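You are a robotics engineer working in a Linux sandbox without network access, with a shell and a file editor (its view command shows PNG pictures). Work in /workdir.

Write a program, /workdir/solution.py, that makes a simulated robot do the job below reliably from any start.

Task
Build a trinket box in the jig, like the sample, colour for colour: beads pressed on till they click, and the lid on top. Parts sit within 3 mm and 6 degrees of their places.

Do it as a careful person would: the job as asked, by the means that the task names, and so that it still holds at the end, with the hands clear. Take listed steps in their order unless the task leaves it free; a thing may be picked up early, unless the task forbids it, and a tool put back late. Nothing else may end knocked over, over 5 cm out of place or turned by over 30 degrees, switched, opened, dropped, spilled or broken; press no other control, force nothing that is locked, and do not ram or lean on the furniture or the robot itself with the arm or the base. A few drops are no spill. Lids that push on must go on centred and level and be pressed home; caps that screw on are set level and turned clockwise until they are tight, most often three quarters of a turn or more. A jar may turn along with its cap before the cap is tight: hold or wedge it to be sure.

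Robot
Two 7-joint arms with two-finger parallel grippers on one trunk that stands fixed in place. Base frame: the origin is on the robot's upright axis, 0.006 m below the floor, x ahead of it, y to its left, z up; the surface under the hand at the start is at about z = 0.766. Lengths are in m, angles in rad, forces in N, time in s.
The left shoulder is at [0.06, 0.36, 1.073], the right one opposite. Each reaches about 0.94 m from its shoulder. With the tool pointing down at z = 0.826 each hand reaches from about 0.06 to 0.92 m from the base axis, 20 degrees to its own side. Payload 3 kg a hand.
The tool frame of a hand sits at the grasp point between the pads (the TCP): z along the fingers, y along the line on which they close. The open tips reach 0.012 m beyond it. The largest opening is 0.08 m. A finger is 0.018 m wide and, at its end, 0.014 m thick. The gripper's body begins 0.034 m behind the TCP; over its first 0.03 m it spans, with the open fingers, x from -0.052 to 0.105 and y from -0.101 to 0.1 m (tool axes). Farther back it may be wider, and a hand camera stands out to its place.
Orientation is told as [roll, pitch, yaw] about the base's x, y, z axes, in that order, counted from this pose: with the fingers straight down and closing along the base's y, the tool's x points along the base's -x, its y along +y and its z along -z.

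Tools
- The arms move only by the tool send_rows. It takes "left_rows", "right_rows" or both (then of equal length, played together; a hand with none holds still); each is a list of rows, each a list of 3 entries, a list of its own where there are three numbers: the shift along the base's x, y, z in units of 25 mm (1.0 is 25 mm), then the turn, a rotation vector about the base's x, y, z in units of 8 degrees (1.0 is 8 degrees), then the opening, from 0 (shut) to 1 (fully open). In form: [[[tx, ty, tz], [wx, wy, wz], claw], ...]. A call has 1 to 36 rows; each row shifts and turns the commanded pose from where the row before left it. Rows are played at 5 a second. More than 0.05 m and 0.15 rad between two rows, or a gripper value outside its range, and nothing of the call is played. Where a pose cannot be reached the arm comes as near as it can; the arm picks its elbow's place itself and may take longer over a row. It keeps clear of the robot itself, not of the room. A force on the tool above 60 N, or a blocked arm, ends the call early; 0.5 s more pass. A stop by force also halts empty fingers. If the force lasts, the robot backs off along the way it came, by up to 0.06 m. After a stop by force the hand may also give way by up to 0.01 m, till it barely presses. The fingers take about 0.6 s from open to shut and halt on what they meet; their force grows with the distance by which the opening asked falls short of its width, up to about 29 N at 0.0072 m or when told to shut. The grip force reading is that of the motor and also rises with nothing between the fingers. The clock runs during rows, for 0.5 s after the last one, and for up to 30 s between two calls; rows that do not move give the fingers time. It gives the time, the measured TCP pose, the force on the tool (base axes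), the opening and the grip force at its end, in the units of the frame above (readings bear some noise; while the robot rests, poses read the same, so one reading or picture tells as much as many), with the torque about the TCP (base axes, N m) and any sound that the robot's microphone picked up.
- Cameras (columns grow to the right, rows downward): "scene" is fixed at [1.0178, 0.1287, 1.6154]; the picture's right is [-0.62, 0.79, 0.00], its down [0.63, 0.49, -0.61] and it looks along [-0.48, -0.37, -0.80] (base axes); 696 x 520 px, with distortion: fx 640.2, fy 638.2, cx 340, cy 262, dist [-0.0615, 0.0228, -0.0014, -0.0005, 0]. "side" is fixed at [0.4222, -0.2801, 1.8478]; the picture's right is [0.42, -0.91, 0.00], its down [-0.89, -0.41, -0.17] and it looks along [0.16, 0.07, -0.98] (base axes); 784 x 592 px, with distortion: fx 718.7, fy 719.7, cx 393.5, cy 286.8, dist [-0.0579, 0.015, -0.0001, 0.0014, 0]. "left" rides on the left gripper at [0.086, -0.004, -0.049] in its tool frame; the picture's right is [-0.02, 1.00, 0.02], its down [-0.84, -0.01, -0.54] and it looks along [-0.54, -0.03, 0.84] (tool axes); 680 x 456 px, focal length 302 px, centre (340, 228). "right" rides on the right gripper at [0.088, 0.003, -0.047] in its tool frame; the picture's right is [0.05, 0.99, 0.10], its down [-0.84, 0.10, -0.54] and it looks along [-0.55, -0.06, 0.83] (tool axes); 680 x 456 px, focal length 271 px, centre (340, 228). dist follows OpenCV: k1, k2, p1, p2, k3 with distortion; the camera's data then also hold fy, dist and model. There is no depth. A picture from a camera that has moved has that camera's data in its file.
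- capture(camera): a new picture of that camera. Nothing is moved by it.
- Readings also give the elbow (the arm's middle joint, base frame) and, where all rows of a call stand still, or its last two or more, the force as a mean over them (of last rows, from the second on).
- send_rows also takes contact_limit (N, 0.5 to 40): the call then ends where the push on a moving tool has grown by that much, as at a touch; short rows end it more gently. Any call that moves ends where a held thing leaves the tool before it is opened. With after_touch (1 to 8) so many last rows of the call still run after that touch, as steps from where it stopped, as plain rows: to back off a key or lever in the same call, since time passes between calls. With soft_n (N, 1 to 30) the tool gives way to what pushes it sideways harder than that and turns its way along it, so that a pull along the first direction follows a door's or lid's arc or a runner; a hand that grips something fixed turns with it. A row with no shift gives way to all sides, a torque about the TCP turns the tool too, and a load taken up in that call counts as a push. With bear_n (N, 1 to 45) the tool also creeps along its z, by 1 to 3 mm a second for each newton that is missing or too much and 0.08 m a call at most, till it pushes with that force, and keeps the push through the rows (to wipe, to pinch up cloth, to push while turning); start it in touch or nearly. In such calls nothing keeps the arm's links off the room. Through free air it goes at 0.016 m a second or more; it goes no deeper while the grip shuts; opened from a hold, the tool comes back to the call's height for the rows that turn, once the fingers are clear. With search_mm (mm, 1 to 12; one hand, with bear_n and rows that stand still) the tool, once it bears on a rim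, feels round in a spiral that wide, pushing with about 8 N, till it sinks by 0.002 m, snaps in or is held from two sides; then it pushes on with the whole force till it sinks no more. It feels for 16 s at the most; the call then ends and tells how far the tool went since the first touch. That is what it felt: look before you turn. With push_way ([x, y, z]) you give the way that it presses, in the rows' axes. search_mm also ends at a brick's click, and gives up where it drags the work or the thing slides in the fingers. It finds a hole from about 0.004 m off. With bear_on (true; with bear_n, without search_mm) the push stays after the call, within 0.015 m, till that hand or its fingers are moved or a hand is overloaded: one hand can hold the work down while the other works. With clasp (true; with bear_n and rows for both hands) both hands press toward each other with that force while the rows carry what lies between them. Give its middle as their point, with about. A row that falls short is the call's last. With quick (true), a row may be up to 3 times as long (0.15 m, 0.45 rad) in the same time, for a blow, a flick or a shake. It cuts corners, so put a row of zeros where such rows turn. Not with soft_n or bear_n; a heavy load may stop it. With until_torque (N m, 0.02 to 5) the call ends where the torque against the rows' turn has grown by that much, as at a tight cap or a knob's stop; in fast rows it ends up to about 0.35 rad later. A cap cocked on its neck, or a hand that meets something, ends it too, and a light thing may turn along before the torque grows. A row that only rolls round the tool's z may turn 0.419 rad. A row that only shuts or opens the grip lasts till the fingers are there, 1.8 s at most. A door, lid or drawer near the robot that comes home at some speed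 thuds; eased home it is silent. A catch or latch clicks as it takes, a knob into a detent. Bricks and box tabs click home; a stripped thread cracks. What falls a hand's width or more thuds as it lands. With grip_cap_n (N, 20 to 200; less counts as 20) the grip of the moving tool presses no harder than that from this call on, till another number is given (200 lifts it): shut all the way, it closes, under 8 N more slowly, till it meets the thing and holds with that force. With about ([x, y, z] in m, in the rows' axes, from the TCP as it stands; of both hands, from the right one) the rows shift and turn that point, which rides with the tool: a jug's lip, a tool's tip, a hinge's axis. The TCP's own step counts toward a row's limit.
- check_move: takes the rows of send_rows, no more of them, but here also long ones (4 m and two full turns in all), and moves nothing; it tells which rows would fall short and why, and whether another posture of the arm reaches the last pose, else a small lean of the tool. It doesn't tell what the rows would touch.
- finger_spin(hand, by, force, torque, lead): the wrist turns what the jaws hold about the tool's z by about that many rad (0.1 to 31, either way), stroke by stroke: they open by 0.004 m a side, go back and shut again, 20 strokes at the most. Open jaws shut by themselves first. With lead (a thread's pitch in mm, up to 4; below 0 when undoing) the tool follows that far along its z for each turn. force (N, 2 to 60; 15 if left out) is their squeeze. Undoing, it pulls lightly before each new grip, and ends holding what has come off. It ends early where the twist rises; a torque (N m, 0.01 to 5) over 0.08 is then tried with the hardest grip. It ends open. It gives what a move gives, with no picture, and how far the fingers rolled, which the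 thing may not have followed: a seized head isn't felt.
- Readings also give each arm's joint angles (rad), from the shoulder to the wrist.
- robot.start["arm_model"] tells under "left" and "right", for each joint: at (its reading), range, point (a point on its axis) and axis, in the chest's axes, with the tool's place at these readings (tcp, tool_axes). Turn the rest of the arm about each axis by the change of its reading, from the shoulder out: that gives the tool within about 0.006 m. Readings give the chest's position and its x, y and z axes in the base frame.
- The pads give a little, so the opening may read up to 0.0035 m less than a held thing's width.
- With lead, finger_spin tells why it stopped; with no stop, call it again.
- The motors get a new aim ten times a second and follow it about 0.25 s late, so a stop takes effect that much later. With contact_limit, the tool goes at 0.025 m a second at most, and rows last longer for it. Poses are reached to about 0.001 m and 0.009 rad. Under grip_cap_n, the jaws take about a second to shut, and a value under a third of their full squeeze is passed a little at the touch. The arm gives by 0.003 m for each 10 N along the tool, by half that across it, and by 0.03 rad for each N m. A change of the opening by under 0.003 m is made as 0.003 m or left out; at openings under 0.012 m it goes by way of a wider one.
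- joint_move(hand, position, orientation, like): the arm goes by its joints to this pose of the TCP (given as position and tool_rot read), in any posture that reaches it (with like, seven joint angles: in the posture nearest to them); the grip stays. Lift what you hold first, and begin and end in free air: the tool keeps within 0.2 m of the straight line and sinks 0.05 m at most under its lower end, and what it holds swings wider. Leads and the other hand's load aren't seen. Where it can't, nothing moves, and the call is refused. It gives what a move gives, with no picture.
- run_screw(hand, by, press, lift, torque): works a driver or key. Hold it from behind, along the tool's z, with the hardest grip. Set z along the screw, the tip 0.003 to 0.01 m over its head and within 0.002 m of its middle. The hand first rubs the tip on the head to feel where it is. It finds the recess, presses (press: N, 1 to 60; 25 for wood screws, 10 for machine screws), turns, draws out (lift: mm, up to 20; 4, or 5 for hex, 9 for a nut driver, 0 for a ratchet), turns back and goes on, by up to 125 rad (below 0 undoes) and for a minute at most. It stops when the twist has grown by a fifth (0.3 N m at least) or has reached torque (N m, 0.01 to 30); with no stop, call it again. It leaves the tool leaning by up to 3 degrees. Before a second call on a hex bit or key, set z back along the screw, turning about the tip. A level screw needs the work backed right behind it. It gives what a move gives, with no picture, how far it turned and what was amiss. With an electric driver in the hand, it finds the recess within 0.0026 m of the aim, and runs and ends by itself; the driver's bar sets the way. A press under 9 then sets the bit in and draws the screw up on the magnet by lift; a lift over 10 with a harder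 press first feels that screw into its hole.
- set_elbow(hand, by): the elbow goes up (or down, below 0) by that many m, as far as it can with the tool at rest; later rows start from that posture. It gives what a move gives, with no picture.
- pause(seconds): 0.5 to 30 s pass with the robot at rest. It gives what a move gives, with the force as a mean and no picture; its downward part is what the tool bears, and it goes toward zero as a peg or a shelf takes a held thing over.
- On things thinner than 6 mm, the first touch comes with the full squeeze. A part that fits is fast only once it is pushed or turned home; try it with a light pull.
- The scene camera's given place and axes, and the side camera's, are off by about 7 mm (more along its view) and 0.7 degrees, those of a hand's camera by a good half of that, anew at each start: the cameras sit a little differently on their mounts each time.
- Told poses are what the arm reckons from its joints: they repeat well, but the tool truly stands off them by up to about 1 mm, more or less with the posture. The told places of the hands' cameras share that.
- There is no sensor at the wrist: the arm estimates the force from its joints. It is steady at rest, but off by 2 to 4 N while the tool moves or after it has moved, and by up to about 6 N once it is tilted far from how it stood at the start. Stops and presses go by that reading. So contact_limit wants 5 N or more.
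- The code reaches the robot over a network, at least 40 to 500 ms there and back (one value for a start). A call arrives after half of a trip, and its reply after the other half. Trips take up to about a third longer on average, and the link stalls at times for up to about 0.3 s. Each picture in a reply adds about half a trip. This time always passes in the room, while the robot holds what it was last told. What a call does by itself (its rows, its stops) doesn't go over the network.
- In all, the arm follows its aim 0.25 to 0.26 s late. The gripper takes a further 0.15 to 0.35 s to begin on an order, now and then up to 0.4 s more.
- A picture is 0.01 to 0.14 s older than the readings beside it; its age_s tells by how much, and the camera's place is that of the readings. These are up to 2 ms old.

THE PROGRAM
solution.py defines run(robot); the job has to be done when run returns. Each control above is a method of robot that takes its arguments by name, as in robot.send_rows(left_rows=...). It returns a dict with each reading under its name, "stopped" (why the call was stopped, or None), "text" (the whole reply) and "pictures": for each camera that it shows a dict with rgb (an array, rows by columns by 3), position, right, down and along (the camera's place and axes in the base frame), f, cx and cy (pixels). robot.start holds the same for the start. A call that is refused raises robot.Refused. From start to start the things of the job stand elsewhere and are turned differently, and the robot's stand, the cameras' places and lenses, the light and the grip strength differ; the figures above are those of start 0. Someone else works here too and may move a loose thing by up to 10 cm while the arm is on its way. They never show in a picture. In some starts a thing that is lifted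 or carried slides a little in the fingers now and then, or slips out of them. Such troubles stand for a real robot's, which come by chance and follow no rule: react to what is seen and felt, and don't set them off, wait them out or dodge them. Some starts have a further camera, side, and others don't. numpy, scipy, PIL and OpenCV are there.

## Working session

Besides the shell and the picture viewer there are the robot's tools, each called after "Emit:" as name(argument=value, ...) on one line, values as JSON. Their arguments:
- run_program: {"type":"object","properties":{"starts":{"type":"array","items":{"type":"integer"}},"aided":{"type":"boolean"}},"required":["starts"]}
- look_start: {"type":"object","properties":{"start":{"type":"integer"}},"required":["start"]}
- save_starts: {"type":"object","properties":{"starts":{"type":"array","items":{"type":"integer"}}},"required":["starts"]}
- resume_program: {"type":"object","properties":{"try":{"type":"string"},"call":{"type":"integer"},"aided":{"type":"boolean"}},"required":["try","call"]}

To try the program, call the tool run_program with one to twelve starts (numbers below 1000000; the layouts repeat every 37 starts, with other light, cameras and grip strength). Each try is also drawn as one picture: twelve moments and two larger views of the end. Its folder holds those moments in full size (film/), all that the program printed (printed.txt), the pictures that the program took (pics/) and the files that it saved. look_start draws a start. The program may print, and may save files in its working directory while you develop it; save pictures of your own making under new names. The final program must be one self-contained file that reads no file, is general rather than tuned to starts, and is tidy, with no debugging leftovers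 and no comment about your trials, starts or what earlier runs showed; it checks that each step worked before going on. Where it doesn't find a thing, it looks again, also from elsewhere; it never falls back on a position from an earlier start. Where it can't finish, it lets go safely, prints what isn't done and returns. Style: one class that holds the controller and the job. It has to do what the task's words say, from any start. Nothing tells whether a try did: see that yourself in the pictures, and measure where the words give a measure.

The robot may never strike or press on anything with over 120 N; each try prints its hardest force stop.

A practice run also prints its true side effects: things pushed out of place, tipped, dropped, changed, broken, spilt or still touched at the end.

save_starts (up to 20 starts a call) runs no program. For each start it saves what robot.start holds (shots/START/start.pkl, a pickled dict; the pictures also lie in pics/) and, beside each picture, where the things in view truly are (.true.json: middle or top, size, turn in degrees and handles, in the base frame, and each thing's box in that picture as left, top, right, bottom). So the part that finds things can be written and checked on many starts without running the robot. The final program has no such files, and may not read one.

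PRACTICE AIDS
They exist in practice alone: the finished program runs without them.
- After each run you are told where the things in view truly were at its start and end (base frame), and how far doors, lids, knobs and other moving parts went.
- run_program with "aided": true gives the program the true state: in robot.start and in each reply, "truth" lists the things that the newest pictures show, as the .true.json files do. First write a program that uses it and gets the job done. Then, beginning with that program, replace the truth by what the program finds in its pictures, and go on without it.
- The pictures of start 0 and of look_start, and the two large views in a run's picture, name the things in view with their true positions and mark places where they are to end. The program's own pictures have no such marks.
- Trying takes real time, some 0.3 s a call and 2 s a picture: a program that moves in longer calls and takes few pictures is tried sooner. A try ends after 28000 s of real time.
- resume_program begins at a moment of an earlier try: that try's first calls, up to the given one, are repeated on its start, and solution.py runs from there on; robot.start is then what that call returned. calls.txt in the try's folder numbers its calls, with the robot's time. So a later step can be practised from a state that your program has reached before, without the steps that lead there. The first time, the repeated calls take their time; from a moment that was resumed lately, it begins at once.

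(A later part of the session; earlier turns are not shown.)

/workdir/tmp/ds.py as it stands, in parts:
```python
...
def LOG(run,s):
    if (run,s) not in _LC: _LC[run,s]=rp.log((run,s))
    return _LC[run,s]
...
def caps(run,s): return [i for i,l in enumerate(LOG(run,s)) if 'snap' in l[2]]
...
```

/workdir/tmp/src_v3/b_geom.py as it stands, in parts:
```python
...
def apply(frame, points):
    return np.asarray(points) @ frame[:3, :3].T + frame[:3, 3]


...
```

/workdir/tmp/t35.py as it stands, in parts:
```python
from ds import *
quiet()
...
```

Emit:
run_program(starts=[0,1,3,4,7,10,11,12,14,17,18,19], aided=true)

```text
start 0: the program ran to its end; ended at 1439 s after 638 calls; force stops 0; side effects: none; picture: runs/014_start0/film.png
truly, at the start (base frame, m): purple drilled bar middle [0.688, -0.041, 0.772], turned -12.0 degrees; purple drilled bar middle [0.5, -0.196, 0.772], turned 96.0 degrees; plain drilled bar middle [0.701, -0.136, 0.772], turned -170.0 degrees; plain drilled bar middle [0.656, 0.011, 0.772], turned -6.0 degrees; green drilled bar middle [0.63, -0.076, 0.772], turned 3.0 degrees; green drilled bar middle [0.648, -0.588, 0.772], turned 141.0 degrees; pink drilled bar middle [0.651, -0.354, 0.772], turned 155.0 degrees; pink drilled bar middle [0.665, -0.435, 0.772], turned -55.0 degrees; knobbed stick lid middle [0.511, -0.418, 0.781], turned -124.0 degrees; corner bead middle [0.54, -0.233, 0.774], turned 179.0 degrees; corner bead middle [0.547, -0.026, 0.774], turned 99.0 degrees; corner bead middle [0.52, -0.291, 0.774], turned -55.0 degrees; corner bead middle [0.536, -0.141, 0.774], turned -99.0 degrees; sample trinket box middle [0.637, 0.111, 0.814], turned -89.0 degrees; rubber stamp middle [0.855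, 0.211, 0.805], turned -56.0 degrees; cotton rag middle [0.671, 0.352, 0.767], its own corners [[0.525, 0.486, 0.767], [0.534, 0.226, 0.768], [0.8, 0.229, 0.766], [0.791, 0.488, 0.768]], 100% lying open
truly, at the end (base frame, m): purple drilled bar middle [0.594, -0.231, 0.79], turned 84.0 degrees; purple drilled bar middle [0.69, -0.241, 0.79], turned 84.0 degrees; plain drilled bar middle [0.637, -0.283, 0.802], turned 174.0 degrees; plain drilled bar middle [0.647, -0.188, 0.802], turned -6.0 degrees; green drilled bar middle [0.69, -0.241, 0.813], turned 84.0 degrees; green drilled bar middle [0.595, -0.23, 0.813], turned 84.0 degrees; pink drilled bar middle [0.637, -0.283, 0.825], turned -6.0 degrees; pink drilled bar middle [0.647, -0.188, 0.825], turned -6.0 degrees; knobbed stick lid middle [0.642, -0.234, 0.841], turned -96.0 degrees; corner bead middle [0.695, -0.192, 0.842], turned -31.0 degrees; corner bead middle [0.599, -0.183, 0.841], turned -87.0 degrees; corner bead middle [0.685, -0.288, 0.841], turned -46.0 degrees; corner bead middle [0.616, -0.253, 0.78], turned 107.0 degrees; cotton rag middle [0.671, 0.352, 0.767], its own corners [[0.525, 0.486, 0.767], [0.534, 0.226, 0.768], [0.8, 0.229, 0.766], [0.791, 0.488, 0.768]], 100% lying open; dowelled stick floor middle [0.642, -0.235, 0.804], turned -96.0 degrees
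With the plain bar: something was in the way to the bar.
With the plain bar: something was in the way to the bar.
With the plain bar: something was in the way to the bar.
With the plain bar: something was in the way to the bar.
With the plain bar: something was in the way to the bar.
With the plain bar: something was in the way to the bar.
With the plain bar: something was in the way to the bar.
With the plain bar: something was in the way to the bar.
With the plain bar: something was in the way to the bar.
With the plain bar: something was in the way to the bar.
With the plain bar: something was in the way to the bar.
With the plain bar: something was in the way to the bar.
With the plain bar: the right arm was stopped: dropped.
With the green bar: the right arm was stopped: dropped.
With the green bar: the right arm was stopped: dropped.
With the pink bar: the right arm was stopped: dropped.
With the bead: the right arm was stopped: dropped.
With the bead: the bead would not go on.
With the bead: there is no room to lay the bead down.
With the bead: there is no room to lay the bead down.
With the bead: there is no room to lay the bead down.
With the bead: there is no room to lay the bead down.
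With the bead: there is no room to lay the bead down.
With the bead: there is no room to lay the bead down.
With the bead: there is no room to lay the bead down.
With the bead: there is no room to lay the bead down.
With the bead: there is no room to lay the bead down.
With the bead: there is no room to lay the bead down.
With the bead: there is no room to lay the bead down.
With the bead: there is no room to lay the bead down.
With the bead: there is no room to lay the bead down.
With the bead: there is no room to lay the bead down.
With the bead: no bead can be taken.
With the bead: the right arm was stopped: dropped.
With the bead: no bead can be taken.
Not done: the box lacks bead, bead.
real 1709 cpu 259

start 1: the program ran to its end; ended at 3344 s after 1582 calls; force stops 0; side effects: none; picture: runs/014_start1/film.png
truly, at the start (base frame, m): purple drilled bar middle [0.748, -0.034, 0.756], turned -12.0 degrees; purple drilled bar middle [0.737, -0.511, 0.756], turned -59.0 degrees; plain drilled bar middle [0.563, -0.375, 0.756], turned -170.0 degrees; plain drilled bar middle [0.601, -0.014, 0.756], turned 14.0 degrees; green drilled bar middle [0.748, -0.093, 0.756], turned -15.0 degrees; green drilled bar middle [0.576, -0.171, 0.756], turned 79.0 degrees; pink drilled bar middle [0.628, 0.024, 0.756], turned 14.0 degrees; pink drilled bar middle [0.639, -0.325, 0.756], turned 176.0 degrees; knobbed stick lid middle [0.606, -0.499, 0.764], turned -142.0 degrees; corner bead middle [0.664, -0.101, 0.758], turned 85.0 degrees; corner bead middle [0.661, -0.28, 0.758], turned -165.0 degrees; corner bead middle [0.545, -0.25, 0.758], turned -132.0 degrees; corner bead middle [0.549, -0.138, 0.758], turned -171.0 degrees; dowelled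 stick floor middle [0.708, -0.196, 0.786], turned -96.0 degrees; sample trinket box middle [0.707, 0.149, 0.795], turned -99.0 degrees; cotton rag middle [0.745, 0.391, 0.751], its own corners [[0.601, 0.527, 0.752], [0.607, 0.267, 0.752], [0.872, 0.266, 0.751], [0.867, 0.525, 0.752]], 100% lying open
truly, at the end (base frame, m): purple drilled bar middle [0.753, -0.199, 0.773], turned 85.0 degrees; purple drilled bar middle [0.663, -0.192, 0.773], turned -95.0 degrees; plain drilled bar middle [0.705, -0.24, 0.784], turned 175.0 degrees; plain drilled bar middle [0.712, -0.151, 0.784], turned 175.0 degrees; green drilled bar middle [0.753, -0.199, 0.795], turned -95.0 degrees; green drilled bar middle [0.663, -0.192, 0.795], turned 85.0 degrees; pink drilled bar middle [0.711, -0.15, 0.807], turned -5.0 degrees; pink drilled bar middle [0.704, -0.24, 0.807], turned 175.0 degrees; knobbed stick lid middle [0.708, -0.196, 0.822], turned -95.0 degrees; corner bead middle [0.757, -0.154, 0.821], turned -10.0 degrees; corner bead middle [0.749, -0.244, 0.821], turned -73.0 degrees; corner bead middle [0.716, -0.286, 0.758], turned -118.0 degrees; corner bead middle [0.666, -0.147, 0.821], turned -11.0 degrees
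With the pink bar: the right arm was stopped: dropped.
With the pink bar: the right arm was stopped: dropped.
With the bead: the right arm was stopped: dropped.
With the bead: the bead would not go on.
With the bead: the bead would not go on.
With the bead: the bead would not go on.
With the bead: the bead would not go on.
With the bead: the bead would not go on.
With the bead: the bead would not go on.
With the bead: the bead would not go on.
With the bead: the bead would not go on.
With the bead: the bead would not go on.
With the bead: the bead would not go on.
With the bead: the bead would not go on.
With the bead: the bead would not go on.
With the bead: the bead would not go on.
With the bead: the bead would not go on.
With the bead: the bead would not go on.
With the bead: no bead can be taken.
With the bead: the fingers missed the bead.
With the bead: the fingers missed the bead.
With the bead: the fingers missed the bead.
With the bead: the fingers missed the bead.
With the bead: the fingers missed the bead.
With the bead: the fingers missed the bead.
With the bead: the fingers missed the bead.
With the bead: the fingers missed the bead.
With the bead: the fingers missed the bead.
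With the bead: the fingers missed the bead.
With the bead: the fingers missed the bead.
With the bead: the fingers missed the bead.
With the bead: the fingers missed the bead.
With the bead: the fingers missed the bead.
With the bead: the fingers missed the bead.
With the lid: the right arm was stopped: dropped.
Not done: the box lacks bead, bead.
real 4701 cpu 295

start 3: the program ran to its end; ended at 200 s after 68 calls; force stops 0; side effects: none; picture: runs/014_start3/film.png
truly, at the start (base frame, m): purple drilled bar middle [0.857, -0.041, 0.762], turned -25.0 degrees; purple drilled bar middle [0.607, -0.395, 0.762], turned 72.0 degrees; plain drilled bar middle [0.682, -0.153, 0.762], turned 31.0 degrees; plain drilled bar middle [0.664, -0.265, 0.762], turned -157.0 degrees; green drilled bar middle [0.76, -0.491, 0.762], turned -146.0 degrees; green drilled bar middle [0.774, -0.319, 0.762], turned 171.0 degrees; pink drilled bar middle [0.708, -0.045, 0.762], turned -121.0 degrees; pink drilled bar middle [0.782, -0.366, 0.762], turned -1.0 degrees; knobbed stick lid middle [0.675, -0.434, 0.771], turned -119.0 degrees; corner bead middle [0.739, 0.052, 0.764], turned 179.0 degrees; corner bead middle [0.762, -0.036, 0.764], turned 39.0 degrees; corner bead middle [0.651, -0.027, 0.764], turned -53.0 degrees; corner bead middle [0.705, 0.044, 0.764], turned -9.0 degrees; sample trinket box middle [0.801, 0.158, 0.802], turned -132.0 degrees; dowelled stick floor middle [0.8, -0.189, 0.793], turned -96.0 degrees; cotton rag middle [0.837, 0.398, 0.757], its own corners [[0.692, 0.534, 0.758], [0.699, 0.274, 0.758], [0.964, 0.273, 0.757], [0.959, 0.532, 0.758]], 100% lying open
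truly, at the end (base frame, m): purple drilled bar middle [0.857, -0.041, 0.762], turned -25.0 degrees; purple drilled bar middle [0.847, -0.193, 0.779], turned -96.0 degrees; plain drilled bar middle [0.682, -0.153, 0.762], turned 31.0 degrees; plain drilled bar middle [0.664, -0.265, 0.762], turned -157.0 degrees; green drilled bar middle [0.76, -0.491, 0.762], turned -146.0 degrees; green drilled bar middle [0.774, -0.319, 0.762], turned 171.0 degrees; pink drilled bar middle [0.708, -0.045, 0.762], turned -121.0 degrees; pink drilled bar middle [0.782, -0.366, 0.762], turned -1.0 degrees; knobbed stick lid middle [0.663, -0.506, 0.771], turned -118.0 degrees; corner bead middle [0.739, 0.052, 0.764], turned 179.0 degrees; corner bead middle [0.762, -0.036, 0.764], turned 39.0 degrees; corner bead middle [0.651, -0.027, 0.764], turned -53.0 degrees; corner bead middle [0.705, 0.044, 0.764], turned -9.0 degrees
With the purple bar: no purple bar can be taken.
With the purple bar: no purple bar can be taken.
Not done: the box lacks purple bar, plain bar, plain bar, green bar, green bar, pink bar, pink bar, bead, bead, bead, bead, lid.
real 378 cpu 65

start 4: the program ran to its end; ended at 898 s after 334 calls; force stops 0; side effects: none; picture: runs/014_start4/film.png
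truly, at the start (base frame, m): purple drilled bar middle [0.887, -0.316, 0.764], turned -102.0 degrees; purple drilled bar middle [0.846, -0.389, 0.764], turned -84.0 degrees; plain drilled bar middle [0.781, 0.031, 0.764], turned 65.0 degrees; plain drilled bar middle [0.829, 0.094, 0.764], turned -19.0 degrees; green drilled bar middle [0.665, -0.013, 0.764], turned -157.0 degrees; green drilled bar middle [0.75, 0.138, 0.764], turned 4.0 degrees; pink drilled bar middle [0.82, -0.219, 0.764], turned -173.0 degrees; pink drilled bar middle [0.746, -0.458, 0.764], turned 134.0 degrees; knobbed stick lid middle [0.706, -0.256, 0.772], turned -94.0 degrees; corner bead middle [0.712, 0.098, 0.766], turned -170.0 degrees; corner bead middle [0.656, -0.075, 0.766], turned 103.0 degrees; corner bead middle [0.711, -0.166, 0.766], turned -26.0 degrees; corner bead middle [0.619, 0.119, 0.766], turned -51.0 degrees; sample trinket box middle [0.751, 0.242, 0.803], turned -83.0 degrees
truly, at the end (base frame, m): purple drilled bar middle [0.85, -0.09, 0.792], turned 95.0 degrees; purple drilled bar middle [0.839, -0.092, 0.781], turned 110.0 degrees; plain drilled bar middle [0.781, 0.031, 0.764], turned 65.0 degrees; plain drilled bar middle [0.829, 0.094, 0.764], turned -19.0 degrees; green drilled bar middle [0.665, -0.013, 0.764], turned -157.0 degrees; green drilled bar middle [0.75, 0.138, 0.764], turned 4.0 degrees; pink drilled bar middle [0.82, -0.223, 0.764], turned -177.0 degrees; pink drilled bar middle [0.746, -0.458, 0.764], turned 134.0 degrees; knobbed stick lid middle [0.706, -0.256, 0.772], turned -94.0 degrees; corner bead middle [0.712, 0.098, 0.766], turned -170.0 degrees; corner bead middle [0.656, -0.075, 0.766], turned 103.0 degrees; corner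 bead middle [0.711, -0.166, 0.766], turned -26.0 degrees; corner bead middle [0.619, 0.119, 0.766], turned -51.0 degrees
With the purple bar: the right arm was stopped: dropped.
With the purple bar: the bar is not in its place.
With the purple bar: the bar is not in its place.
With the purple bar: something was in the way to the bar.
Not done: the box lacks purple bar, purple bar, plain bar, plain bar, green bar, green bar, pink bar, pink bar, bead, bead, bead, bead, lid.
real 1053 cpu 201

start 7: the program ran to its end; ended at 843 s after 378 calls; force stops 0; side effects: none; picture: runs/014_start7/film.png
truly, at the start (base frame, m): purple drilled bar middle [0.749, -0.339, 0.759], turned -60.0 degrees; purple drilled bar middle [0.665, -0.09, 0.759], turned -180.0 degrees; plain drilled bar middle [0.732, -0.527, 0.759], turned 176.0 degrees; plain drilled bar middle [0.591, -0.209, 0.759], turned 117.0 degrees; green drilled bar middle [0.679, -0.391, 0.759], turned 166.0 degrees; green drilled bar middle [0.782, -0.472, 0.759], turned -11.0 degrees; pink drilled bar middle [0.53, -0.067, 0.759], turned 52.0 degrees; pink drilled bar middle [0.709, -0.018, 0.759], turned 151.0 degrees; knobbed stick lid middle [0.555, -0.37, 0.767], turned -83.0 degrees; corner bead middle [0.59, -0.02, 0.761], turned -92.0 degrees; corner bead middle [0.583, 0.062, 0.761], turned -128.0 degrees; corner bead middle [0.64, -0.349, 0.761], turned -123.0 degrees; corner bead middle [0.53, -0.178, 0.761], turned -67.0 degrees; sample trinket box middle [0.647, 0.158, 0.798], turned -84.0 degrees; dowelled stick floor middle [0.694, -0.195, 0.789], turned -87.0 degrees; cotton rag middle [0.634, 0.39, 0.754], its own corners [[0.469, 0.5, 0.755], [0.518, 0.245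, 0.755], [0.78, 0.287, 0.754], [0.732, 0.543, 0.755]], 100% lying open
truly, at the end (base frame, m): purple drilled bar middle [0.738, -0.192, 0.776], turned -87.0 degrees; purple drilled bar middle [0.648, -0.197, 0.776], turned -87.0 degrees; plain drilled bar middle [0.691, -0.149, 0.787], turned -177.0 degrees; plain drilled bar middle [0.695, -0.239, 0.787], turned -177.0 degrees; green drilled bar middle [0.738, -0.192, 0.798], turned 93.0 degrees; green drilled bar middle [0.648, -0.196, 0.798], turned 93.0 degrees; pink drilled bar middle [0.691, -0.149, 0.81], turned 3.0 degrees; pink drilled bar middle [0.696, -0.239, 0.81], turned 3.0 degrees; knobbed stick lid middle [0.694, -0.194, 0.825], turned -87.0 degrees; corner bead middle [0.736, -0.147, 0.824], turned 91.0 degrees; corner bead middle [0.65, -0.242, 0.824], turned -141.0 degrees; corner bead middle [0.741, -0.237, 0.824], turned -156.0 degrees; corner bead middle [0.646, -0.151, 0.824], turned 11.0 degrees; cotton rag middle [0.634, 0.39, 0.754], its own corners [[0.469, 0.5, 0.755], [0.518, 0.245, 0.755], [0.78, 0.287, 0.754], [0.732, 0.543, 0.755]], 100% lying open
With the plain bar: the right arm was stopped: dropped.
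With the pink bar: the right arm was stopped: dropped.
With the pink bar: the right arm was stopped: dropped.
With the bead: the right arm was stopped: dropped.
With the bead: the right arm was stopped: dropped.
With the lid: the right arm was stopped: dropped.
All parts are in their places.
real 1065 cpu 101

start 10: the program ran to its end; ended at 993 s after 458 calls; force stops 0; side effects: none; picture: runs/014_start10/film.png
truly, at the start (base frame, m): purple drilled bar middle [0.621, 0.043, 0.76], turned -95.0 degrees; purple drilled bar middle [0.687, -0.257, 0.76], turned -163.0 degrees; plain drilled bar middle [0.693, -0.074, 0.76], turned -4.0 degrees; plain drilled bar middle [0.548, -0.113, 0.76], turned 164.0 degrees; green drilled bar middle [0.567, -0.073, 0.76], turned -8.0 degrees; green drilled bar middle [0.767, -0.463, 0.76], turned -153.0 degrees; pink drilled bar middle [0.713, -0.372, 0.76], turned 20.0 degrees; pink drilled bar middle [0.556, -0.238, 0.76], turned 78.0 degrees; knobbed stick lid middle [0.568, -0.397, 0.769], turned 115.0 degrees; corner bead middle [0.583, -0.003, 0.763], turned -87.0 degrees; corner bead middle [0.483, -0.053, 0.763], turned 72.0 degrees; corner bead middle [0.532, 0.088, 0.763], turned -25.0 degrees; corner bead middle [0.496, -0.017, 0.763], turned 21.0 degrees; sample trinket box middle [0.606, 0.196, 0.801], turned -93.0 degrees; dowelled stick floor middle [0.682, -0.155, 0.791], turned -84.0 degrees; turf offcut middle [0.873, 0.176, 0.758], turned -84.0 degrees
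truly, at the end (base frame, m): purple drilled bar middle [0.636, -0.162, 0.778], turned 97.0 degrees; purple drilled bar middle [0.727, -0.15, 0.778], turned -83.0 degrees; plain drilled bar middle [0.676, -0.11, 0.789], turned -173.0 degrees; plain drilled bar middle [0.688, -0.202, 0.789], turned -173.0 degrees; green drilled bar middle [0.728, -0.15, 0.801], turned -82.0 degrees; green drilled bar middle [0.637, -0.162, 0.801], turned -83.0 degrees; pink drilled bar middle [0.677, -0.11, 0.812], turned 7.0 degrees; pink drilled bar middle [0.688, -0.202, 0.812], turned 7.0 degrees; knobbed stick lid middle [0.683, -0.155, 0.827], turned 97.0 degrees; corner bead middle [0.722, -0.104, 0.827], turned -86.0 degrees; corner bead middle [0.733, -0.196, 0.827], turned -105.0 degrees; corner bead middle [0.642, -0.207, 0.827], turned 166.0 degrees; corner bead middle [0.63, -0.116, 0.827], turned -151.0 degrees; cotton rag middle [0.59, 0.425, 0.755], its own corners [[0.419, 0.527, 0.756], [0.482, 0.274, 0.757], [0.741, 0.331, 0.755], [0.679, 0.583, 0.757]], 100% lying open; sample trinket box middle [0.606, 0.196, 0.801], turned -93.0 degrees
With the purple bar: the right arm was stopped: dropped.
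With the pink bar: the right arm was stopped: dropped.
With the pink bar: the right arm was stopped: dropped.
With the bead: the right arm was stopped: dropped.
With the bead: the right arm was stopped: dropped.
With the bead: the right arm was stopped: dropped.
With the lid: the lid is not as it was.
All parts are in their places.
real 1190 cpu 140

start 11: the program ran to its end; ended at 1018 s after 360 calls; force stops 0; side effects: tb floor was pushed out of place; picture: runs/014_start11/film.png
truly, at the start (base frame, m): purple drilled bar middle [0.836, 0.056, 0.765], turned -94.0 degrees; purple drilled bar middle [0.694, -0.391, 0.765], turned -14.0 degrees; plain drilled bar middle [0.843, -0.36, 0.765], turned -32.0 degrees; plain drilled bar middle [0.718, 0.069, 0.765], turned -59.0 degrees; green drilled bar middle [0.881, -0.056, 0.765], turned 178.0 degrees; green drilled bar middle [0.859, -0.473, 0.765], turned -152.0 degrees; pink drilled bar middle [0.709, -0.175, 0.765], turned -160.0 degrees; pink drilled bar middle [0.846, -0.274, 0.765], turned -7.0 degrees; knobbed stick lid middle [0.705, -0.308, 0.773], turned -89.0 degrees; corner bead middle [0.649, 0.006, 0.767], turned -171.0 degrees; corner bead middle [0.733, -0.004, 0.767], turned 160.0 degrees; corner bead middle [0.697, -0.095, 0.767], turned 177.0 degrees; corner bead middle [0.691, -0.048, 0.767], turned 100.0 degrees; sample trinket box middle [0.807, 0.223, 0.804], turned -56.0 degrees
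truly, at the end (base frame, m): purple drilled bar middle [0.815, -0.312, 0.782], turned 26.0 degrees; purple drilled bar middle [0.854, -0.392, 0.782], turned -154.0 degrees; plain drilled bar middle [0.794, -0.372, 0.793], turned -64.0 degrees; plain drilled bar middle [0.874, -0.333, 0.793], turned -64.0 degrees; green drilled bar middle [0.859, -0.375, 0.792], turned 27.0 degrees; green drilled bar middle [0.817, -0.129, 0.765], turned 75.0 degrees; pink drilled bar middle [0.709, -0.175, 0.765], turned -160.0 degrees; pink drilled bar middle [0.776, -0.369, 0.765], turned -64.0 degrees; knobbed stick lid middle [0.705, -0.308, 0.773], turned -89.0 degrees; corner bead middle [0.649, 0.006, 0.767], turned -171.0 degrees; corner bead middle [0.733, -0.004, 0.767], turned 160.0 degrees; corner bead middle [0.697, -0.095, 0.767], turned 177.0 degrees; corner bead middle [0.691, -0.048, 0.767], turned 100.0 degrees
With the green bar: the right arm was stopped: dropped.
With the green bar: the bar is not in its place.
Not done: the box lacks green bar, green bar, pink bar, pink bar, bead, bead, bead, bead, lid.
real 1203 cpu 222

start 12: the program ran to its end; ended at 1486 s after 638 calls; force stops 0; side effects: none; picture: runs/014_start12/film.png
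truly, at the start (base frame, m): purple drilled bar middle [0.801, -0.235, 0.772], turned -2.0 degrees; purple drilled bar middle [0.759, -0.182, 0.772], turned -174.0 degrees; plain drilled bar middle [0.723, -0.482, 0.772], turned -171.0 degrees; plain drilled bar middle [0.744, -0.057, 0.772], turned -12.0 degrees; green drilled bar middle [0.767, -0.53, 0.772], turned 164.0 degrees; green drilled bar middle [0.696, -0.633, 0.772], turned -165.0 degrees; pink drilled bar middle [0.68, -0.107, 0.772], turned -41.0 degrees; pink drilled bar middle [0.795, -0.435, 0.772], turned 172.0 degrees; knobbed stick lid middle [0.608, -0.451, 0.781], turned -100.0 degrees; corner bead middle [0.644, -0.208, 0.774], turned -81.0 degrees; corner bead middle [0.652, -0.301, 0.774], turned 70.0 degrees; corner bead middle [0.583, -0.229, 0.774], turned -127.0 degrees; corner bead middle [0.6, -0.076, 0.774], turned -65.0 degrees; sample trinket box middle [0.75, 0.029, 0.813], turned -99.0 degrees; cotton rag middle [0.785, 0.272, 0.766], its own corners [[0.641, 0.408, 0.767], [0.646, 0.148, 0.768], [0.911, 0.146, 0.766], [0.907, 0.405, 0.768]], 100% lying open; dowelled stick floor middle [0.744, -0.315, 0.803], turned -97.0 degrees
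truly, at the end (base frame, m): purple drilled bar middle [0.791, -0.321, 0.789], turned 84.0 degrees; purple drilled bar middle [0.696, -0.311, 0.789], turned 84.0 degrees; plain drilled bar middle [0.739, -0.363, 0.801], turned 174.0 degrees; plain drilled bar middle [0.749, -0.268, 0.801], turned -6.0 degrees; green drilled bar middle [0.791, -0.321, 0.813], turned 84.0 degrees; green drilled bar middle [0.696, -0.311, 0.813], turned -96.0 degrees; pink drilled bar middle [0.749, -0.268, 0.825], turned -6.0 degrees; pink drilled bar middle [0.738, -0.363, 0.825], turned 174.0 degrees; knobbed stick lid middle [0.744, -0.315, 0.841], turned -96.0 degrees; corner bead middle [0.796, -0.273, 0.84], turned 101.0 degrees; corner bead middle [0.691, -0.358, 0.84], turned -174.0 degrees; corner bead middle [0.786, -0.368, 0.84], turned 28.0 degrees; corner bead middle [0.701, -0.263, 0.84], turned 106.0 degrees
With the purple bar: the right arm was stopped: dropped.
With the bead: the right arm was stopped: dropped.
With the bead: the fingers missed the bead.
With the bead: the right arm was stopped: dropped.
With the bead: the fingers missed the bead.
With the bead: the fingers missed the bead.
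With the bead: the fingers missed the bead.
With the bead: the fingers missed the bead.
With the bead: the fingers missed the bead.
With the bead: the fingers missed the bead.
With the lid: the right arm was stopped: dropped.
All parts are in their places.
real 1512 cpu 168

start 14: the program ran to its end; ended at 559 s after 218 calls; force stops 0; side effects: none; picture: runs/014_start14/film.png
truly, at the start (base frame, m): purple drilled bar middle [0.757, -0.509, 0.767], turned -51.0 degrees; purple drilled bar middle [0.65, -0.157, 0.767], turned 70.0 degrees; plain drilled bar middle [0.686, 0.036, 0.767], turned 12.0 degrees; plain drilled bar middle [0.693, 0.099, 0.767], turned -17.0 degrees; green drilled bar middle [0.816, 0.082, 0.767], turned -156.0 degrees; green drilled bar middle [0.828, -0.396, 0.767], turned 66.0 degrees; pink drilled bar middle [0.823, -0.035, 0.767], turned -15.0 degrees; pink drilled bar middle [0.791, -0.368, 0.767], turned 80.0 degrees; knobbed stick lid middle [0.708, -0.361, 0.776], turned -93.0 degrees; corner bead middle [0.62, -0.089, 0.769], turned 62.0 degrees; corner bead middle [0.655, -0.017, 0.769], turned -18.0 degrees; corner bead middle [0.751, -0.006, 0.769], turned 133.0 degrees; corner bead middle [0.67, -0.075, 0.769], turned 163.0 degrees; sample trinket box middle [0.79, 0.198, 0.806], turned -84.0 degrees
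truly, at the end (base frame, m): purple drilled bar middle [0.779, -0.489, 0.768], turned -43.0 degrees; purple drilled bar middle [0.828, -0.158, 0.784], turned -96.0 degrees; plain drilled bar middle [0.686, 0.036, 0.767], turned 12.0 degrees; plain drilled bar middle [0.693, 0.099, 0.767], turned -17.0 degrees; green drilled bar middle [0.816, 0.082, 0.767], turned -156.0 degrees; green drilled bar middle [0.828, -0.396, 0.767], turned 66.0 degrees; pink drilled bar middle [0.689, -0.243, 0.767], turned 0.0 degrees; pink drilled bar middle [0.791, -0.368, 0.767], turned 80.0 degrees; knobbed stick lid middle [0.708, -0.361, 0.776], turned -93.0 degrees; corner bead middle [0.62, -0.089, 0.769], turned 62.0 degrees; corner bead middle [0.655, -0.017, 0.769], turned -18.0 degrees; corner bead middle [0.751, -0.006, 0.769], turned 133.0 degrees; corner bead middle [0.67, -0.075, 0.769], turned 163.0 degrees
With the purple bar: the bar is not as it was.
With the purple bar: the right arm was stopped: dropped.
Not done: the box lacks purple bar, plain bar, plain bar, green bar, green bar, pink bar, pink bar, bead, bead, bead, bead, lid.
real 714 cpu 116

start 17: the program ran to its end; ended at 1684 s after 1345 calls; force stops 0; side effects: none; picture: runs/014_start17/film.png
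truly, at the start (base frame, m): purple drilled bar middle [0.679, 0.201, 0.766], turned -152.0 degrees; purple drilled bar middle [0.876, -0.122, 0.766], turned -17.0 degrees; plain drilled bar middle [0.888, -0.213, 0.766], turned 45.0 degrees; plain drilled bar middle [0.805, 0.236, 0.766], turned 6.0 degrees; green drilled bar middle [0.799, 0.185, 0.766], turned -19.0 degrees; green drilled bar middle [0.819, -0.313, 0.766], turned 147.0 degrees; pink drilled bar middle [0.688, -0.015, 0.766], turned -91.0 degrees; pink drilled bar middle [0.763, -0.151, 0.766], turned 103.0 degrees; knobbed stick lid middle [0.694, -0.229, 0.775], turned -88.0 degrees; corner bead middle [0.716, 0.088, 0.768], turned 130.0 degrees; corner bead middle [0.726, 0.142, 0.768], turned -122.0 degrees; corner bead middle [0.622, 0.256, 0.768], turned -100.0 degrees; corner bead middle [0.812, 0.091, 0.768], turned 56.0 degrees; sample trinket box middle [0.758, 0.334, 0.807], turned -73.0 degrees; dowelled stick floor middle [0.829, -0.007, 0.797], turned -85.0 degrees
truly, at the end (base frame, m): purple drilled bar middle [0.875, -0.002, 0.784], turned -86.0 degrees; purple drilled bar middle [0.781, -0.009, 0.784], turned 95.0 degrees; plain drilled bar middle [0.832, -0.053, 0.795], turned 4.0 degrees; plain drilled bar middle [0.638, 0.156, 0.766], turned 90.0 degrees; green drilled bar middle [0.799, 0.185, 0.766], turned -19.0 degrees; green drilled bar middle [0.819, -0.313, 0.766], turned 147.0 degrees; pink drilled bar middle [0.688, -0.015, 0.766], turned -91.0 degrees; pink drilled bar middle [0.763, -0.151, 0.766], turned 103.0 degrees; knobbed stick lid middle [0.694, -0.229, 0.775], turned -88.0 degrees; corner bead middle [0.716, 0.088, 0.768], turned 130.0 degrees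; corner bead middle [0.726, 0.142, 0.768], turned -122.0 degrees; corner bead middle [0.622, 0.256, 0.768], turned -100.0 degrees; corner bead middle [0.812, 0.091, 0.768], turned 56.0 degrees
With the purple bar: the left arm was stopped: dropped.
With the plain bar: the bar would not go on.
With the plain bar: the bar would not go on.
With the plain bar: the bar would not go on.
With the plain bar: the bar would not go on.
With the plain bar: the bar would not go on.
With the plain bar: the bar would not go on.
With the plain bar: the bar would not go on.
With the plain bar: the bar would not go on.
With the plain bar: the bar would not go on.
With the plain bar: the bar would not go on.
With the plain bar: the bar would not go on.
With the plain bar: the bar would not go on.
With the plain bar: the bar would not go on.
With the plain bar: the bar would not go on.
Not done: the box lacks plain bar, green bar, green bar, pink bar, pink bar, bead, bead, bead, bead, lid.
real 1934 cpu 207

start 18: the program ran to its end; ended at 2436 s after 1313 calls; force stops 1, the hardest at 64 N; side effects: none; picture: runs/014_start18/film.png
truly, at the start (base frame, m): purple drilled bar middle [0.518, -0.246, 0.756], turned 77.0 degrees; purple drilled bar middle [0.655, 0.09, 0.756], turned -179.0 degrees; plain drilled bar middle [0.706, 0.033, 0.756], turned -3.0 degrees; plain drilled bar middle [0.741, -0.227, 0.756], turned 10.0 degrees; green drilled bar middle [0.64, -0.362, 0.756], turned 8.0 degrees; green drilled bar middle [0.541, -0.02, 0.756], turned 172.0 degrees; pink drilled bar middle [0.683, -0.059, 0.756], turned -179.0 degrees; pink drilled bar middle [0.611, -0.459, 0.756], turned -62.0 degrees; knobbed stick lid middle [0.724, -0.51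, 0.764], turned 3.0 degrees; corner bead middle [0.597, 0.045, 0.758], turned 34.0 degrees; corner bead middle [0.548, -0.075, 0.758], turned 51.0 degrees; corner bead middle [0.501, -0.09, 0.758], turned -81.0 degrees; corner bead middle [0.491, -0.187, 0.758], turned 75.0 degrees; sample trinket box middle [0.63, 0.192, 0.795], turned -81.0 degrees; dowelled stick floor middle [0.659, -0.15, 0.786], turned -91.0 degrees; square stick pot middle [0.875, -0.272, 0.773], turned -130.0 degrees
truly, at the end (base frame, m): purple drilled bar middle [0.704, -0.15, 0.772], turned 89.0 degrees; purple drilled bar middle [0.616, -0.148, 0.772], turned -91.0 degrees; plain drilled bar middle [0.661, -0.105, 0.783], turned -1.0 degrees; plain drilled bar middle [0.659, -0.193, 0.783], turned -1.0 degrees; green drilled bar middle [0.616, -0.148, 0.794], turned 89.0 degrees; green drilled bar middle [0.704, -0.15, 0.794], turned 89.0 degrees; pink drilled bar middle [0.661, -0.105, 0.806], turned -1.0 degrees; pink drilled bar middle [0.659, -0.193, 0.806], turned 179.0 degrees; knobbed stick lid middle [0.659, -0.15, 0.82], turned -91.0 degrees; corner bead middle [0.667, -0.143, 0.764], turned -87.0 degrees; corner bead middle [0.705, -0.106, 0.82], turned -144.0 degrees; corner bead middle [0.616, -0.104, 0.82], turned -21.0 degrees; corner bead middle [0.703, -0.194, 0.82], turned -115.0 degrees; cotton rag middle [0.638, 0.438, 0.751], its own corners [[0.481, 0.559, 0.752], [0.513, 0.301, 0.753], [0.777, 0.326, 0.751], [0.746, 0.584, 0.753]], 100% lying open; sample trinket box middle [0.63, 0.192, 0.795], turned -81.0 degrees
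With the purple bar: the right arm was stopped: dropped.
With the purple bar: the right arm was stopped: stopped in row 13 (right hand): the force on the tool passed it.
With the pink bar: the right arm was stopped: dropped.
With the bead: the right arm was stopped: dropped.
With the bead: the bead would not go on.
With the bead: the bead would not go on.
With the bead: the bead would not go on.
With the bead: the bead would not go on.
With the bead: the bead would not go on.
With the bead: the bead would not go on.
With the bead: the bead would not go on.
With the bead: the bead would not go on.
With the bead: the bead would not go on.
With the bead: the bead would not go on.
With the bead: the bead would not go on.
With the bead: the bead would not go on.
With the bead: the bead would not go on.
With the bead: the bead would not go on.
With the bead: the bead would not go on.
With the bead: the right arm was stopped: dropped.
With the bead: no bead can be taken.
With the bead: no bead can be taken.
With the lid: the right arm was stopped: dropped.
Not done: the box lacks bead, bead.
real 3898 cpu 248

start 19: the program ran to its end; ended at 2418 s after 921 calls; force stops 0; side effects: none; picture: runs/014_start19/film.png
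truly, at the start (base frame, m): purple drilled bar middle [0.787, -0.444, 0.761], turned -14.0 degrees; purple drilled bar middle [0.646, -0.532, 0.761], turned 127.0 degrees; plain drilled bar middle [0.784, -0.572, 0.761], turned -72.0 degrees; plain drilled bar middle [0.8, -0.33, 0.761], turned 13.0 degrees; green drilled bar middle [0.766, -0.069, 0.761], turned 7.0 degrees; green drilled bar middle [0.829, -0.016, 0.761], turned 177.0 degrees; pink drilled bar middle [0.659, -0.257, 0.761], turned 53.0 degrees; pink drilled bar middle [0.801, 0.028, 0.761], turned 13.0 degrees; knobbed stick lid middle [0.632, -0.399, 0.77], turned -93.0 degrees; corner bead middle [0.659, 0.019, 0.763], turned -37.0 degrees; corner bead middle [0.681, -0.054, 0.763], turned -77.0 degrees; corner bead middle [0.694, -0.12, 0.763], turned 125.0 degrees; corner bead middle [0.726, 0.0, 0.763], turned 31.0 degrees; dowelled stick floor middle [0.789, -0.212, 0.792], turned -93.0 degrees
truly, at the end (base frame, m): purple drilled bar middle [0.742, -0.209, 0.778], turned 86.0 degrees; purple drilled bar middle [0.836, -0.215, 0.778], turned 86.0 degrees; plain drilled bar middle [0.792, -0.165, 0.79], turned 176.0 degrees; plain drilled bar middle [0.786, -0.258, 0.79], turned -4.0 degrees; green drilled bar middle [0.836, -0.215, 0.802], turned 86.0 degrees; green drilled bar middle [0.742, -0.208, 0.802], turned 86.0 degrees; pink drilled bar middle [0.786, -0.258, 0.814], turned -4.0 degrees; pink drilled bar middle [0.792, -0.165, 0.814], turned -4.0 degrees; knobbed stick lid middle [0.79, -0.212, 0.829], turned -94.0 degrees; corner bead middle [0.745, -0.162, 0.829], turned 139.0 degrees; corner bead middle [0.839, -0.168, 0.829], turned -125.0 degrees; corner bead middle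 [0.755, -0.104, 0.763], turned 88.0 degrees; corner bead middle [0.833, -0.262, 0.829], turned -9.0 degrees
With the purple bar: the right arm was stopped: dropped.
With the plain bar: the right arm was stopped: dropped.
With the plain bar: the bar is not as it was.
With the bead: the right arm was stopped: dropped.
With the bead: the fingers missed the bead.
With the bead: the fingers missed the bead.
With the bead: the fingers missed the bead.
With the bead: the fingers missed the bead.
With the bead: the fingers missed the bead.
With the bead: the right arm was stopped: dropped.
With the bead: the fingers missed the bead.
With the bead: the fingers missed the bead.
With the bead: the fingers missed the bead.
With the bead: the fingers missed the bead.
With the bead: the fingers missed the bead.
With the bead: the fingers missed the bead.
With the bead: the fingers missed the bead.
With the bead: the fingers missed the bead.
With the bead: the fingers missed the bead.
With the bead: the fingers missed the bead.
With the bead: the fingers missed the bead.
With the bead: the fingers missed the bead.
With the bead: the fingers missed the bead.
With the bead: the fingers missed the bead.
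With the bead: the fingers missed the bead.
With the bead: the fingers missed the bead.
With the bead: the fingers missed the bead.
With the lid: the right arm was stopped: dropped.
Not done: the box lacks bead.
real 2197 cpu 261
```

```bash
cd /workdir
ls runs | tail -3; for s in 1 18; do echo == $s; grep -n -m1 -B22 "would not go on" runs/014_start$s/dbg.txt | grep -v -E "floor|hover" | tail -7 | cut -c1-150; grep -E "DROP.*bead" -A9 runs/014_start$s/dbg.txt | head -10 | cut -c1-150; done
```

```text
014_start3
014_start4
014_start7
== 1
200-[322] aim off [0.6, 0.3, 2.2] [-0.1, 0.0, -0.2]
201-[323] in hand 0.82 [-0.31, -0.05, 0.06] [0.0, -0.0, 0.0]
204-[326] in hand 0.86 [-0.1, -0.0, 0.08] [0.0, -0.0, 0.0]
205-[326] entered 14.3 [-1.3, 0.8, 0.2] True
206-[327] aim off [-0.7, -0.4, 3.4] [0.0, 0.3, 0.2]
207-[328] in hand 0.83 [0.43, 0.08, -0.13] [-0.0, 0.0, 0.0]
209:[328] MISHAP the bead would not go on
[271] DROP 9 bead [45.0, -46.0, 103.0]
[271] MISHAP the right arm was stopped: dropped
[277] hole -0.0 [0.9903, 0.0, 0.1392]
[277] plan 9 bead fit right (0, 2, 0, 0) 0.0 [0.5453, -0.2499] True False False
[282] gap 0.015 tool err [-0.053, -0.089, 0.2186]
[284] in hand 0.87 [2.67, 0.06, -1.16] [-0.0, 0.0, 0.0]
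[286] in hand 0.85 [0.01, -0.0, -0.04] [-0.0, 0.0, 0.0]
[286] floor 0.75 [-0.39, -0.08, 0.32] -0.1
[287] aim off [0.9, 0.5, 2.5] [-0.2, -0.0, -0.1]
[288] in hand 0.8 [-0.59, -0.05, 0.16] [0.0, -0.0, 0.0]
== 18
181-[310] aim off [-0.0, -0.0, 1.7] [-0.0, -0.1, -0.0]
182-[311] in hand 0.85 [-0.25, -0.01, 0.03] [-0.0, -0.0, 0.0]
185-[314] in hand 0.84 [0.02, 0.05, 0.07] [-0.0, 0.0, 0.0]
186-[314] entered 13.6 [-3.4, 0.4, 1.3] True
187-[315] aim off [0.1, -0.2, 3.1] [-0.1, 0.3, -0.1]
188-[316] in hand 0.8 [0.24, 0.07, -0.06] [-0.0, 0.0, 0.0]
190:[316] MISHAP the bead would not go on
[258] DROP 8 bead [43.0, 46.0, 102.0]
[258] MISHAP the right arm was stopped: dropped
[264] hole -0.0 [0.9903, 0.0, 0.1392]
[264] plan 8 bead fit right (0, 2, 0, 0) 0.0 [0.5963, 0.0446] True False False
[269] gap 0.0158 tool err [0.2042, 0.727, 0.2645]
[271] in hand 0.93 [1.14, -0.54, -1.59] [0.0, 0.0, 0.0]
[274] in hand 0.85 [-0.2, -0.0, 0.03] [0.0, 0.0, 0.0]
[274] floor 0.69 [-0.11, -0.07, -0.25] -0.08
[275] aim off [0.8, 0.5, 2.9] [0.0, -0.2, -0.2]
[276] in hand 0.82 [-0.03, 0.04, 0.02] [0.0, 0.0, 0.0]
```

```bash
cd /workdir/tmp && cat > phantom.py <<'E'
from ds import *
run=int(sys.argv[1])
for s in map(int,sys.argv[2:]):
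    L=LOG(run,s); C=caps(run,s); seen=[]; out=[]
    for i,j in zip(C,C[1:]):
        old=[tuple(p['pose'][:2,3]) for p in L[i][2]['snap']['loose']]; sn=L[j][2]['snap']
        for p in sn['loose']:
            if tuple(p['pose'][:2,3]) in old: continue
            T=[t for k in (i,j) for t in L[k][2]['truth'] if (p['colour'] or p['kind']) in t['name']]
            if not any(norm(p['pose'][:2,3]-t['centre'][:2])<0.012 for t in T) and not any(norm(p['pose'][:2,3]-q)<0.02 for q in seen):
                seen.append(p['pose'][:2,3]); out.append(f"{i}:{p['colour'] or p['kind']}{'' if p['upright'] else '-L'}{'-A' if p['astray'] else ''}{(apply(inv(sn['jig']),p['pose'][:3,3])[:2]*1000).round().astype(int).tolist()}")
    print(s,*out[:8]); del ds_LC[run,s]
E
sed -i 's/^from ds import \*/from ds import *\nfrom ds import _LC as ds_LC/' phantom.py; python3 phantom.py 14 0 1 3 4 7 10 11 12 14 17 18 19
```

```text
0 18:bead-L[-39, 330] 111:plain[72, 246] 372:pink[-32, -154] 388:pink[-5, -187] 582:bead-L[127, 68] 609:bead-L[92, 61]
1 18:bead-L[-40, 339] 20:bead-L[73, 295] 275:bead-L[65, -83] 1252:bead-L[114, -51] 1294:bead-L[77, -61]
3 17:bead-L[-59, 363] 17:bead-L[38, 294] 19:bead-L[0, 422] 19:bead-L[37, 256] 19:bead-L[-84, 52]
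4 18:bead-L[-22, 333] 20:bead-L[-28, 404] 46:bead-L[-96, -77] 125:purple[96, -58] 215:purple[24, 24] 294:purple[76, 104] 314:purple[-2, 111]
7 20:bead-L[-32, 425]
10 17:bead-L[-25, 483] 19:bead-L[107, 428] 19:bead-L[-46, 325] 107:purple[16, 170] 107:plain[21, 80] 107:bead[-81, 162]
11 15:bead-L[22, 366] 17:bead-L[-57, 424] 17:bead-L[5, 335] 17:bead-L[33, 489] 19:bead-L[3, 295] 19:bead-L[109, 362] 184:green[104, -75] 238:bead-L[131, -16]
12 16:bead-L[-7, 355] 18:bead-L[-22, 327] 18:bead-L[-16, 452] 20:bead-L[-32, 416]
14 15:bead-L[-6, 369] 17:bead-L[-19, 335] 63:bead-L[-76, 224] 154:bead-L[-68, -258]
17 15:bead-L[-20, 373] 17:bead[-32, 322] 17:bead-L[-40, 415] 17:bead-L[-50, 445] 146:plain[-116, 243] 495:bead-L[-135, -161]
18 19:bead-L[-26, 285] 69:purple[-85, 239] 96:purple[-85, -130] 208:bead-L[23, -379] 208:bead-L[21, -346] 1233:bead-L[109, 13] 1289:bead-L[87, 115]
19 20:bead-L[-36, 419] 60:bead-L[-142, -165] 62:bead-L[-130, -242] 62:bead-L[-166, -242] 263:bead-L[-165, -148]
```

```bash
cd /workdir && F='floor|hover|aim off|in hand|entered|lowered'; for s in 12 19; do echo == $s; grep -v -E "$F" runs/014_start$s/dbg.txt | grep -m1 -A13 "DROP.*bead" | cut -c1-120; done; echo == 1; grep -v -E "$F" runs/014_start1/dbg.txt | grep -m1 -B4 "fingers missed" | cut -c1-120;  echo == 0; grep -v -E "$F" runs/014_start0/dbg.txt | grep -m1 -A12 "DROP.*bead" | cut -c1-120
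```

```text
== 12
[281] DROP 9 bead [44.0, -56.0, 103.0]
[281] MISHAP the right arm was stopped: dropped
[295] hole 0.6475 [-0.8011, -0.5821, 0.1392]
[295] plan 9 bead lay right (0, 2, 0, 0) 18.0 [0.7582, -0.4146] False False False
[301] gap 0.0202 tool err [0.4667, 0.1321, 0.1984]
[302] MISHAP the fingers missed the bead
[308] hole -0.0 [0.9903, 0.0, 0.1392]
[308] plan 9 bead fit right (0, 2, 0, 0) 0.0 [0.5841, -0.2295] True False False
[313] gap 0.0168 tool err [0.9043, -0.3307, 0.5647]
[315] refit 0.0 0.0
[318] refit 0.0 0.0
[328] seated 0.88 [-0.2, -0.1, 1.5] 1.1
[330] press [0.4, 0.0, 6.7] [0.7, -1.0, 1.2] False right 0
[331] press [0.4, -0.2, 3.5] [0.2, -0.5, 0.2] False right 0
== 19
[329] DROP 8 bead [7.0, 108.0, 65.0]
[329] MISHAP the right arm was stopped: dropped
[343] hole 0.7671 [-0.9903, 0.0, 0.1392]
[343] plan 8 bead lay right (8, 2, 0, 0) 18.8 [0.7599, -0.1015] False False False
[348] gap 0.0197 tool err [-0.313, -0.4637, -0.4131]
[349] MISHAP the fingers missed the bead
[355] hole -0.0 [0.9903, 0.0, 0.1392]
[355] plan 8 bead fit right (8, 2, 0, 0) 0.0 [0.6798, -0.0531] True False False
[360] gap 0.0159 tool err [0.2547, -0.3432, -0.3536]
[374] seated 0.86 [0.2, 0.1, 1.5] -0.9
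[376] press [-0.1, 0.1, 6.3] [-1.8, -1.4, 2.0] False right 5
[377] press [0.0, -0.1, 2.9] [-2.1, -0.1, 2.0] False right 5
[378] press [0.5, 0.2, 2.3] [-2.6, 0.4, 4.1] False right 5
[379] press [0.2, 0.3, 2.1] [-1.6, 1.3, 7.9] False right 5
== 1
[1247] MISHAP no bead can be taken
[1262] hole 0.6714 [0.8011, -0.5821, 0.1392]
[1262] plan 10 bead lay right (0, 2, 0, 0) 18.3 [0.7214, -0.2828] False False False
[1268] gap 0.018 tool err [0.2836, 0.0866, -0.1078]
[1269] MISHAP the fingers missed the bead
== 0
[441] DROP 8 bead [47.0, 49.0, 108.0]
[441] MISHAP the right arm was stopped: dropped
[447] hole -0.0 [0.9903, 0.0, 0.1392]
[447] plan 8 bead fit right (0, 2, 0, 0) 0.0 [0.5353, -0.1413] True False False
[452] gap 0.0168 tool err [0.175, -0.0285, -0.0902]
[464] refit 0.0 0.0
[466] refit 0.0 0.0
[473] refit 0.0 0.0
[480] refit 0.0 0.0
[487] refit 0.0 0.0
[494] refit 0.0 0.0
[501] MISHAP the bead would not go on
[502] MISHAP there is no room to lay the bead down
```

```bash
cd /workdir && F='floor|hover|aim off|in hand|entered|lowered|seated|gap'; echo == 0; grep -v -E "$F" runs/014_start0/dbg.txt | grep -m1 -B1 -A2 "in the way" | cut -c1-120; grep -E "plan 3" runs/014_start0/dbg.txt | tail -5 | cut -c1-120; echo == 14;  grep -v -E "$F" runs/014_start14/dbg.txt | grep -A11 DROP | cut -c1-120;  echo == 17; grep -m1 -A10 "plan 3 plain bar fit" runs/014_start17/dbg.txt | cut -c1-110; grep -m1 -B30 "would not" runs/014_start17/dbg.txt | grep entered| cut -c1-110; echo == 18; grep -m1 -B9 "passed it" runs/014_start18/dbg.txt | cut -c1-130
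```

```text
== 0
[122] plan 3 plain bar fit right (0, 2, 30, 0) 1.5 [0.7161, 0.008] True False False
[126] MISHAP something was in the way to the bar
[132] plan 3 plain bar fit right (0, 2, 30, 0) 1.5 [0.7163, 0.0077] True False False
[136] MISHAP something was in the way to the bar
[202] plan 3 plain bar fit right (0, 2, 30, 0) 1.5 [0.7165, 0.0078] True False False
[212] plan 3 plain bar fit right (0, 2, 30, 0) 1.5 [0.7165, 0.0078] True False False
[222] plan 3 plain bar fit right (0, 2, 30, 0) 1.5 [0.7165, 0.0078] True False False
[232] plan 3 plain bar fit right (0, 2, 30, 0) 1.5 [0.7166, 0.0078] True False False
[242] plan 3 plain bar fit right (0, 2, 30, 0) 1.5 [0.7164, 0.0077] True False False
== 14
[92] DROP 1 purple bar [6.0, -351.0, 43.0]
[92] MISHAP the right arm was stopped: dropped
[98] plan 1 purple bar stroke right False 0.0 [0.7694, -0.4996] False False False
[103] stroke [0.1, 0.6, -0.5] [-0.6, -0.6, -0.8]
[106] plan 1 purple bar stroke right False 0.0 [0.7795, -0.4903] False False False
[111] stroke [-0.0, 0.5, 0.2] [1.0, 0.0, -1.7]
[114] plan 1 purple bar stroke right False 0.0 [0.7701, -0.4988] False False False
[119] stroke [0.4, 0.3, -0.4] [-0.4, -1.2, -1.4]
[122] plan 1 purple bar stroke right False 0.0 [0.7809, -0.4887] False False False
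[127] stroke [-0.3, 0.1, 0.1] [0.6, 0.3, -1.4]
[130] plan 1 purple bar stroke right False 0.0 [0.7706, -0.4985] False False False
[135] stroke [-0.3, -0.1, 0.4] [-0.7, 0.0, -1.0]
== 17
[157] plan 3 plain bar fit left (20, 2, 30, 0) 2.2 [0.748, 0.2297] True False False
[162] gap 0.0129 tool err [0.58, 0.5612, 0.182]
[164] in hand 0.98 [-1.0, -0.23, 0.06] [0.02, 0.02, -0.42]
[166] in hand 0.94 [-0.04, -0.02, -0.11] [-0.0, -0.2, 0.02]
[166] floor 0.81 [-0.16, -0.02, 0.7] 0.02
[167] aim off [0.1, 1.4, -0.1] [-0.1, 0.2, -0.2]
[168] in hand 0.96 [0.02, -0.01, 0.05] [-0.0, 0.09, 0.02]
[168] floor 0.81 [-0.03, -0.16, 0.81] 0.02
[168] hover off [0.07, 1.59, -0.22]
[169] aim off [-0.0, 1.6, -0.3] [-0.1, -0.4, 0.4]
[170] in hand 0.97 [0.01, -0.02, -0.0] [-0.01, 0.01, 0.01]
[219] entered 8.2 [3.9, 1.5, 0.7] True
[230] entered 8.1 [3.3, 4.3, 0.7] True
== 18
[71] stroke [0.3, -1.1, 3.8] [1.5, 1.8, 5.9]
[72] stroke [1.6, -0.8, 4.1] [2.2, 0.5, 14.5]
[73] stroke [3.3, -0.9, 3.8] [6.0, -0.2, 7.8]
[76] aim off [0.3, 0.8, 1.4] [-0.1, 0.1, -0.1]
[81] plan 1 purple bar fit right (45, 2, 30, 0) 4.6 [0.6291, 0.0887] True False False
[86] gap 0.0122 tool err [-0.1384, 0.2971, 0.1539]
[88] in hand 0.93 [-1.01, -0.57, 0.4] [0.04, -1.17, 0.09]
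[91] DROP 1 purple bar [-47.0, 53.0, 108.0]
[91] MISHAP the right arm was stopped: dropped
[93] MISHAP the right arm was stopped: stopped in row 13 (right hand): the force on the tool passed its limit at 64 N (the reading
```

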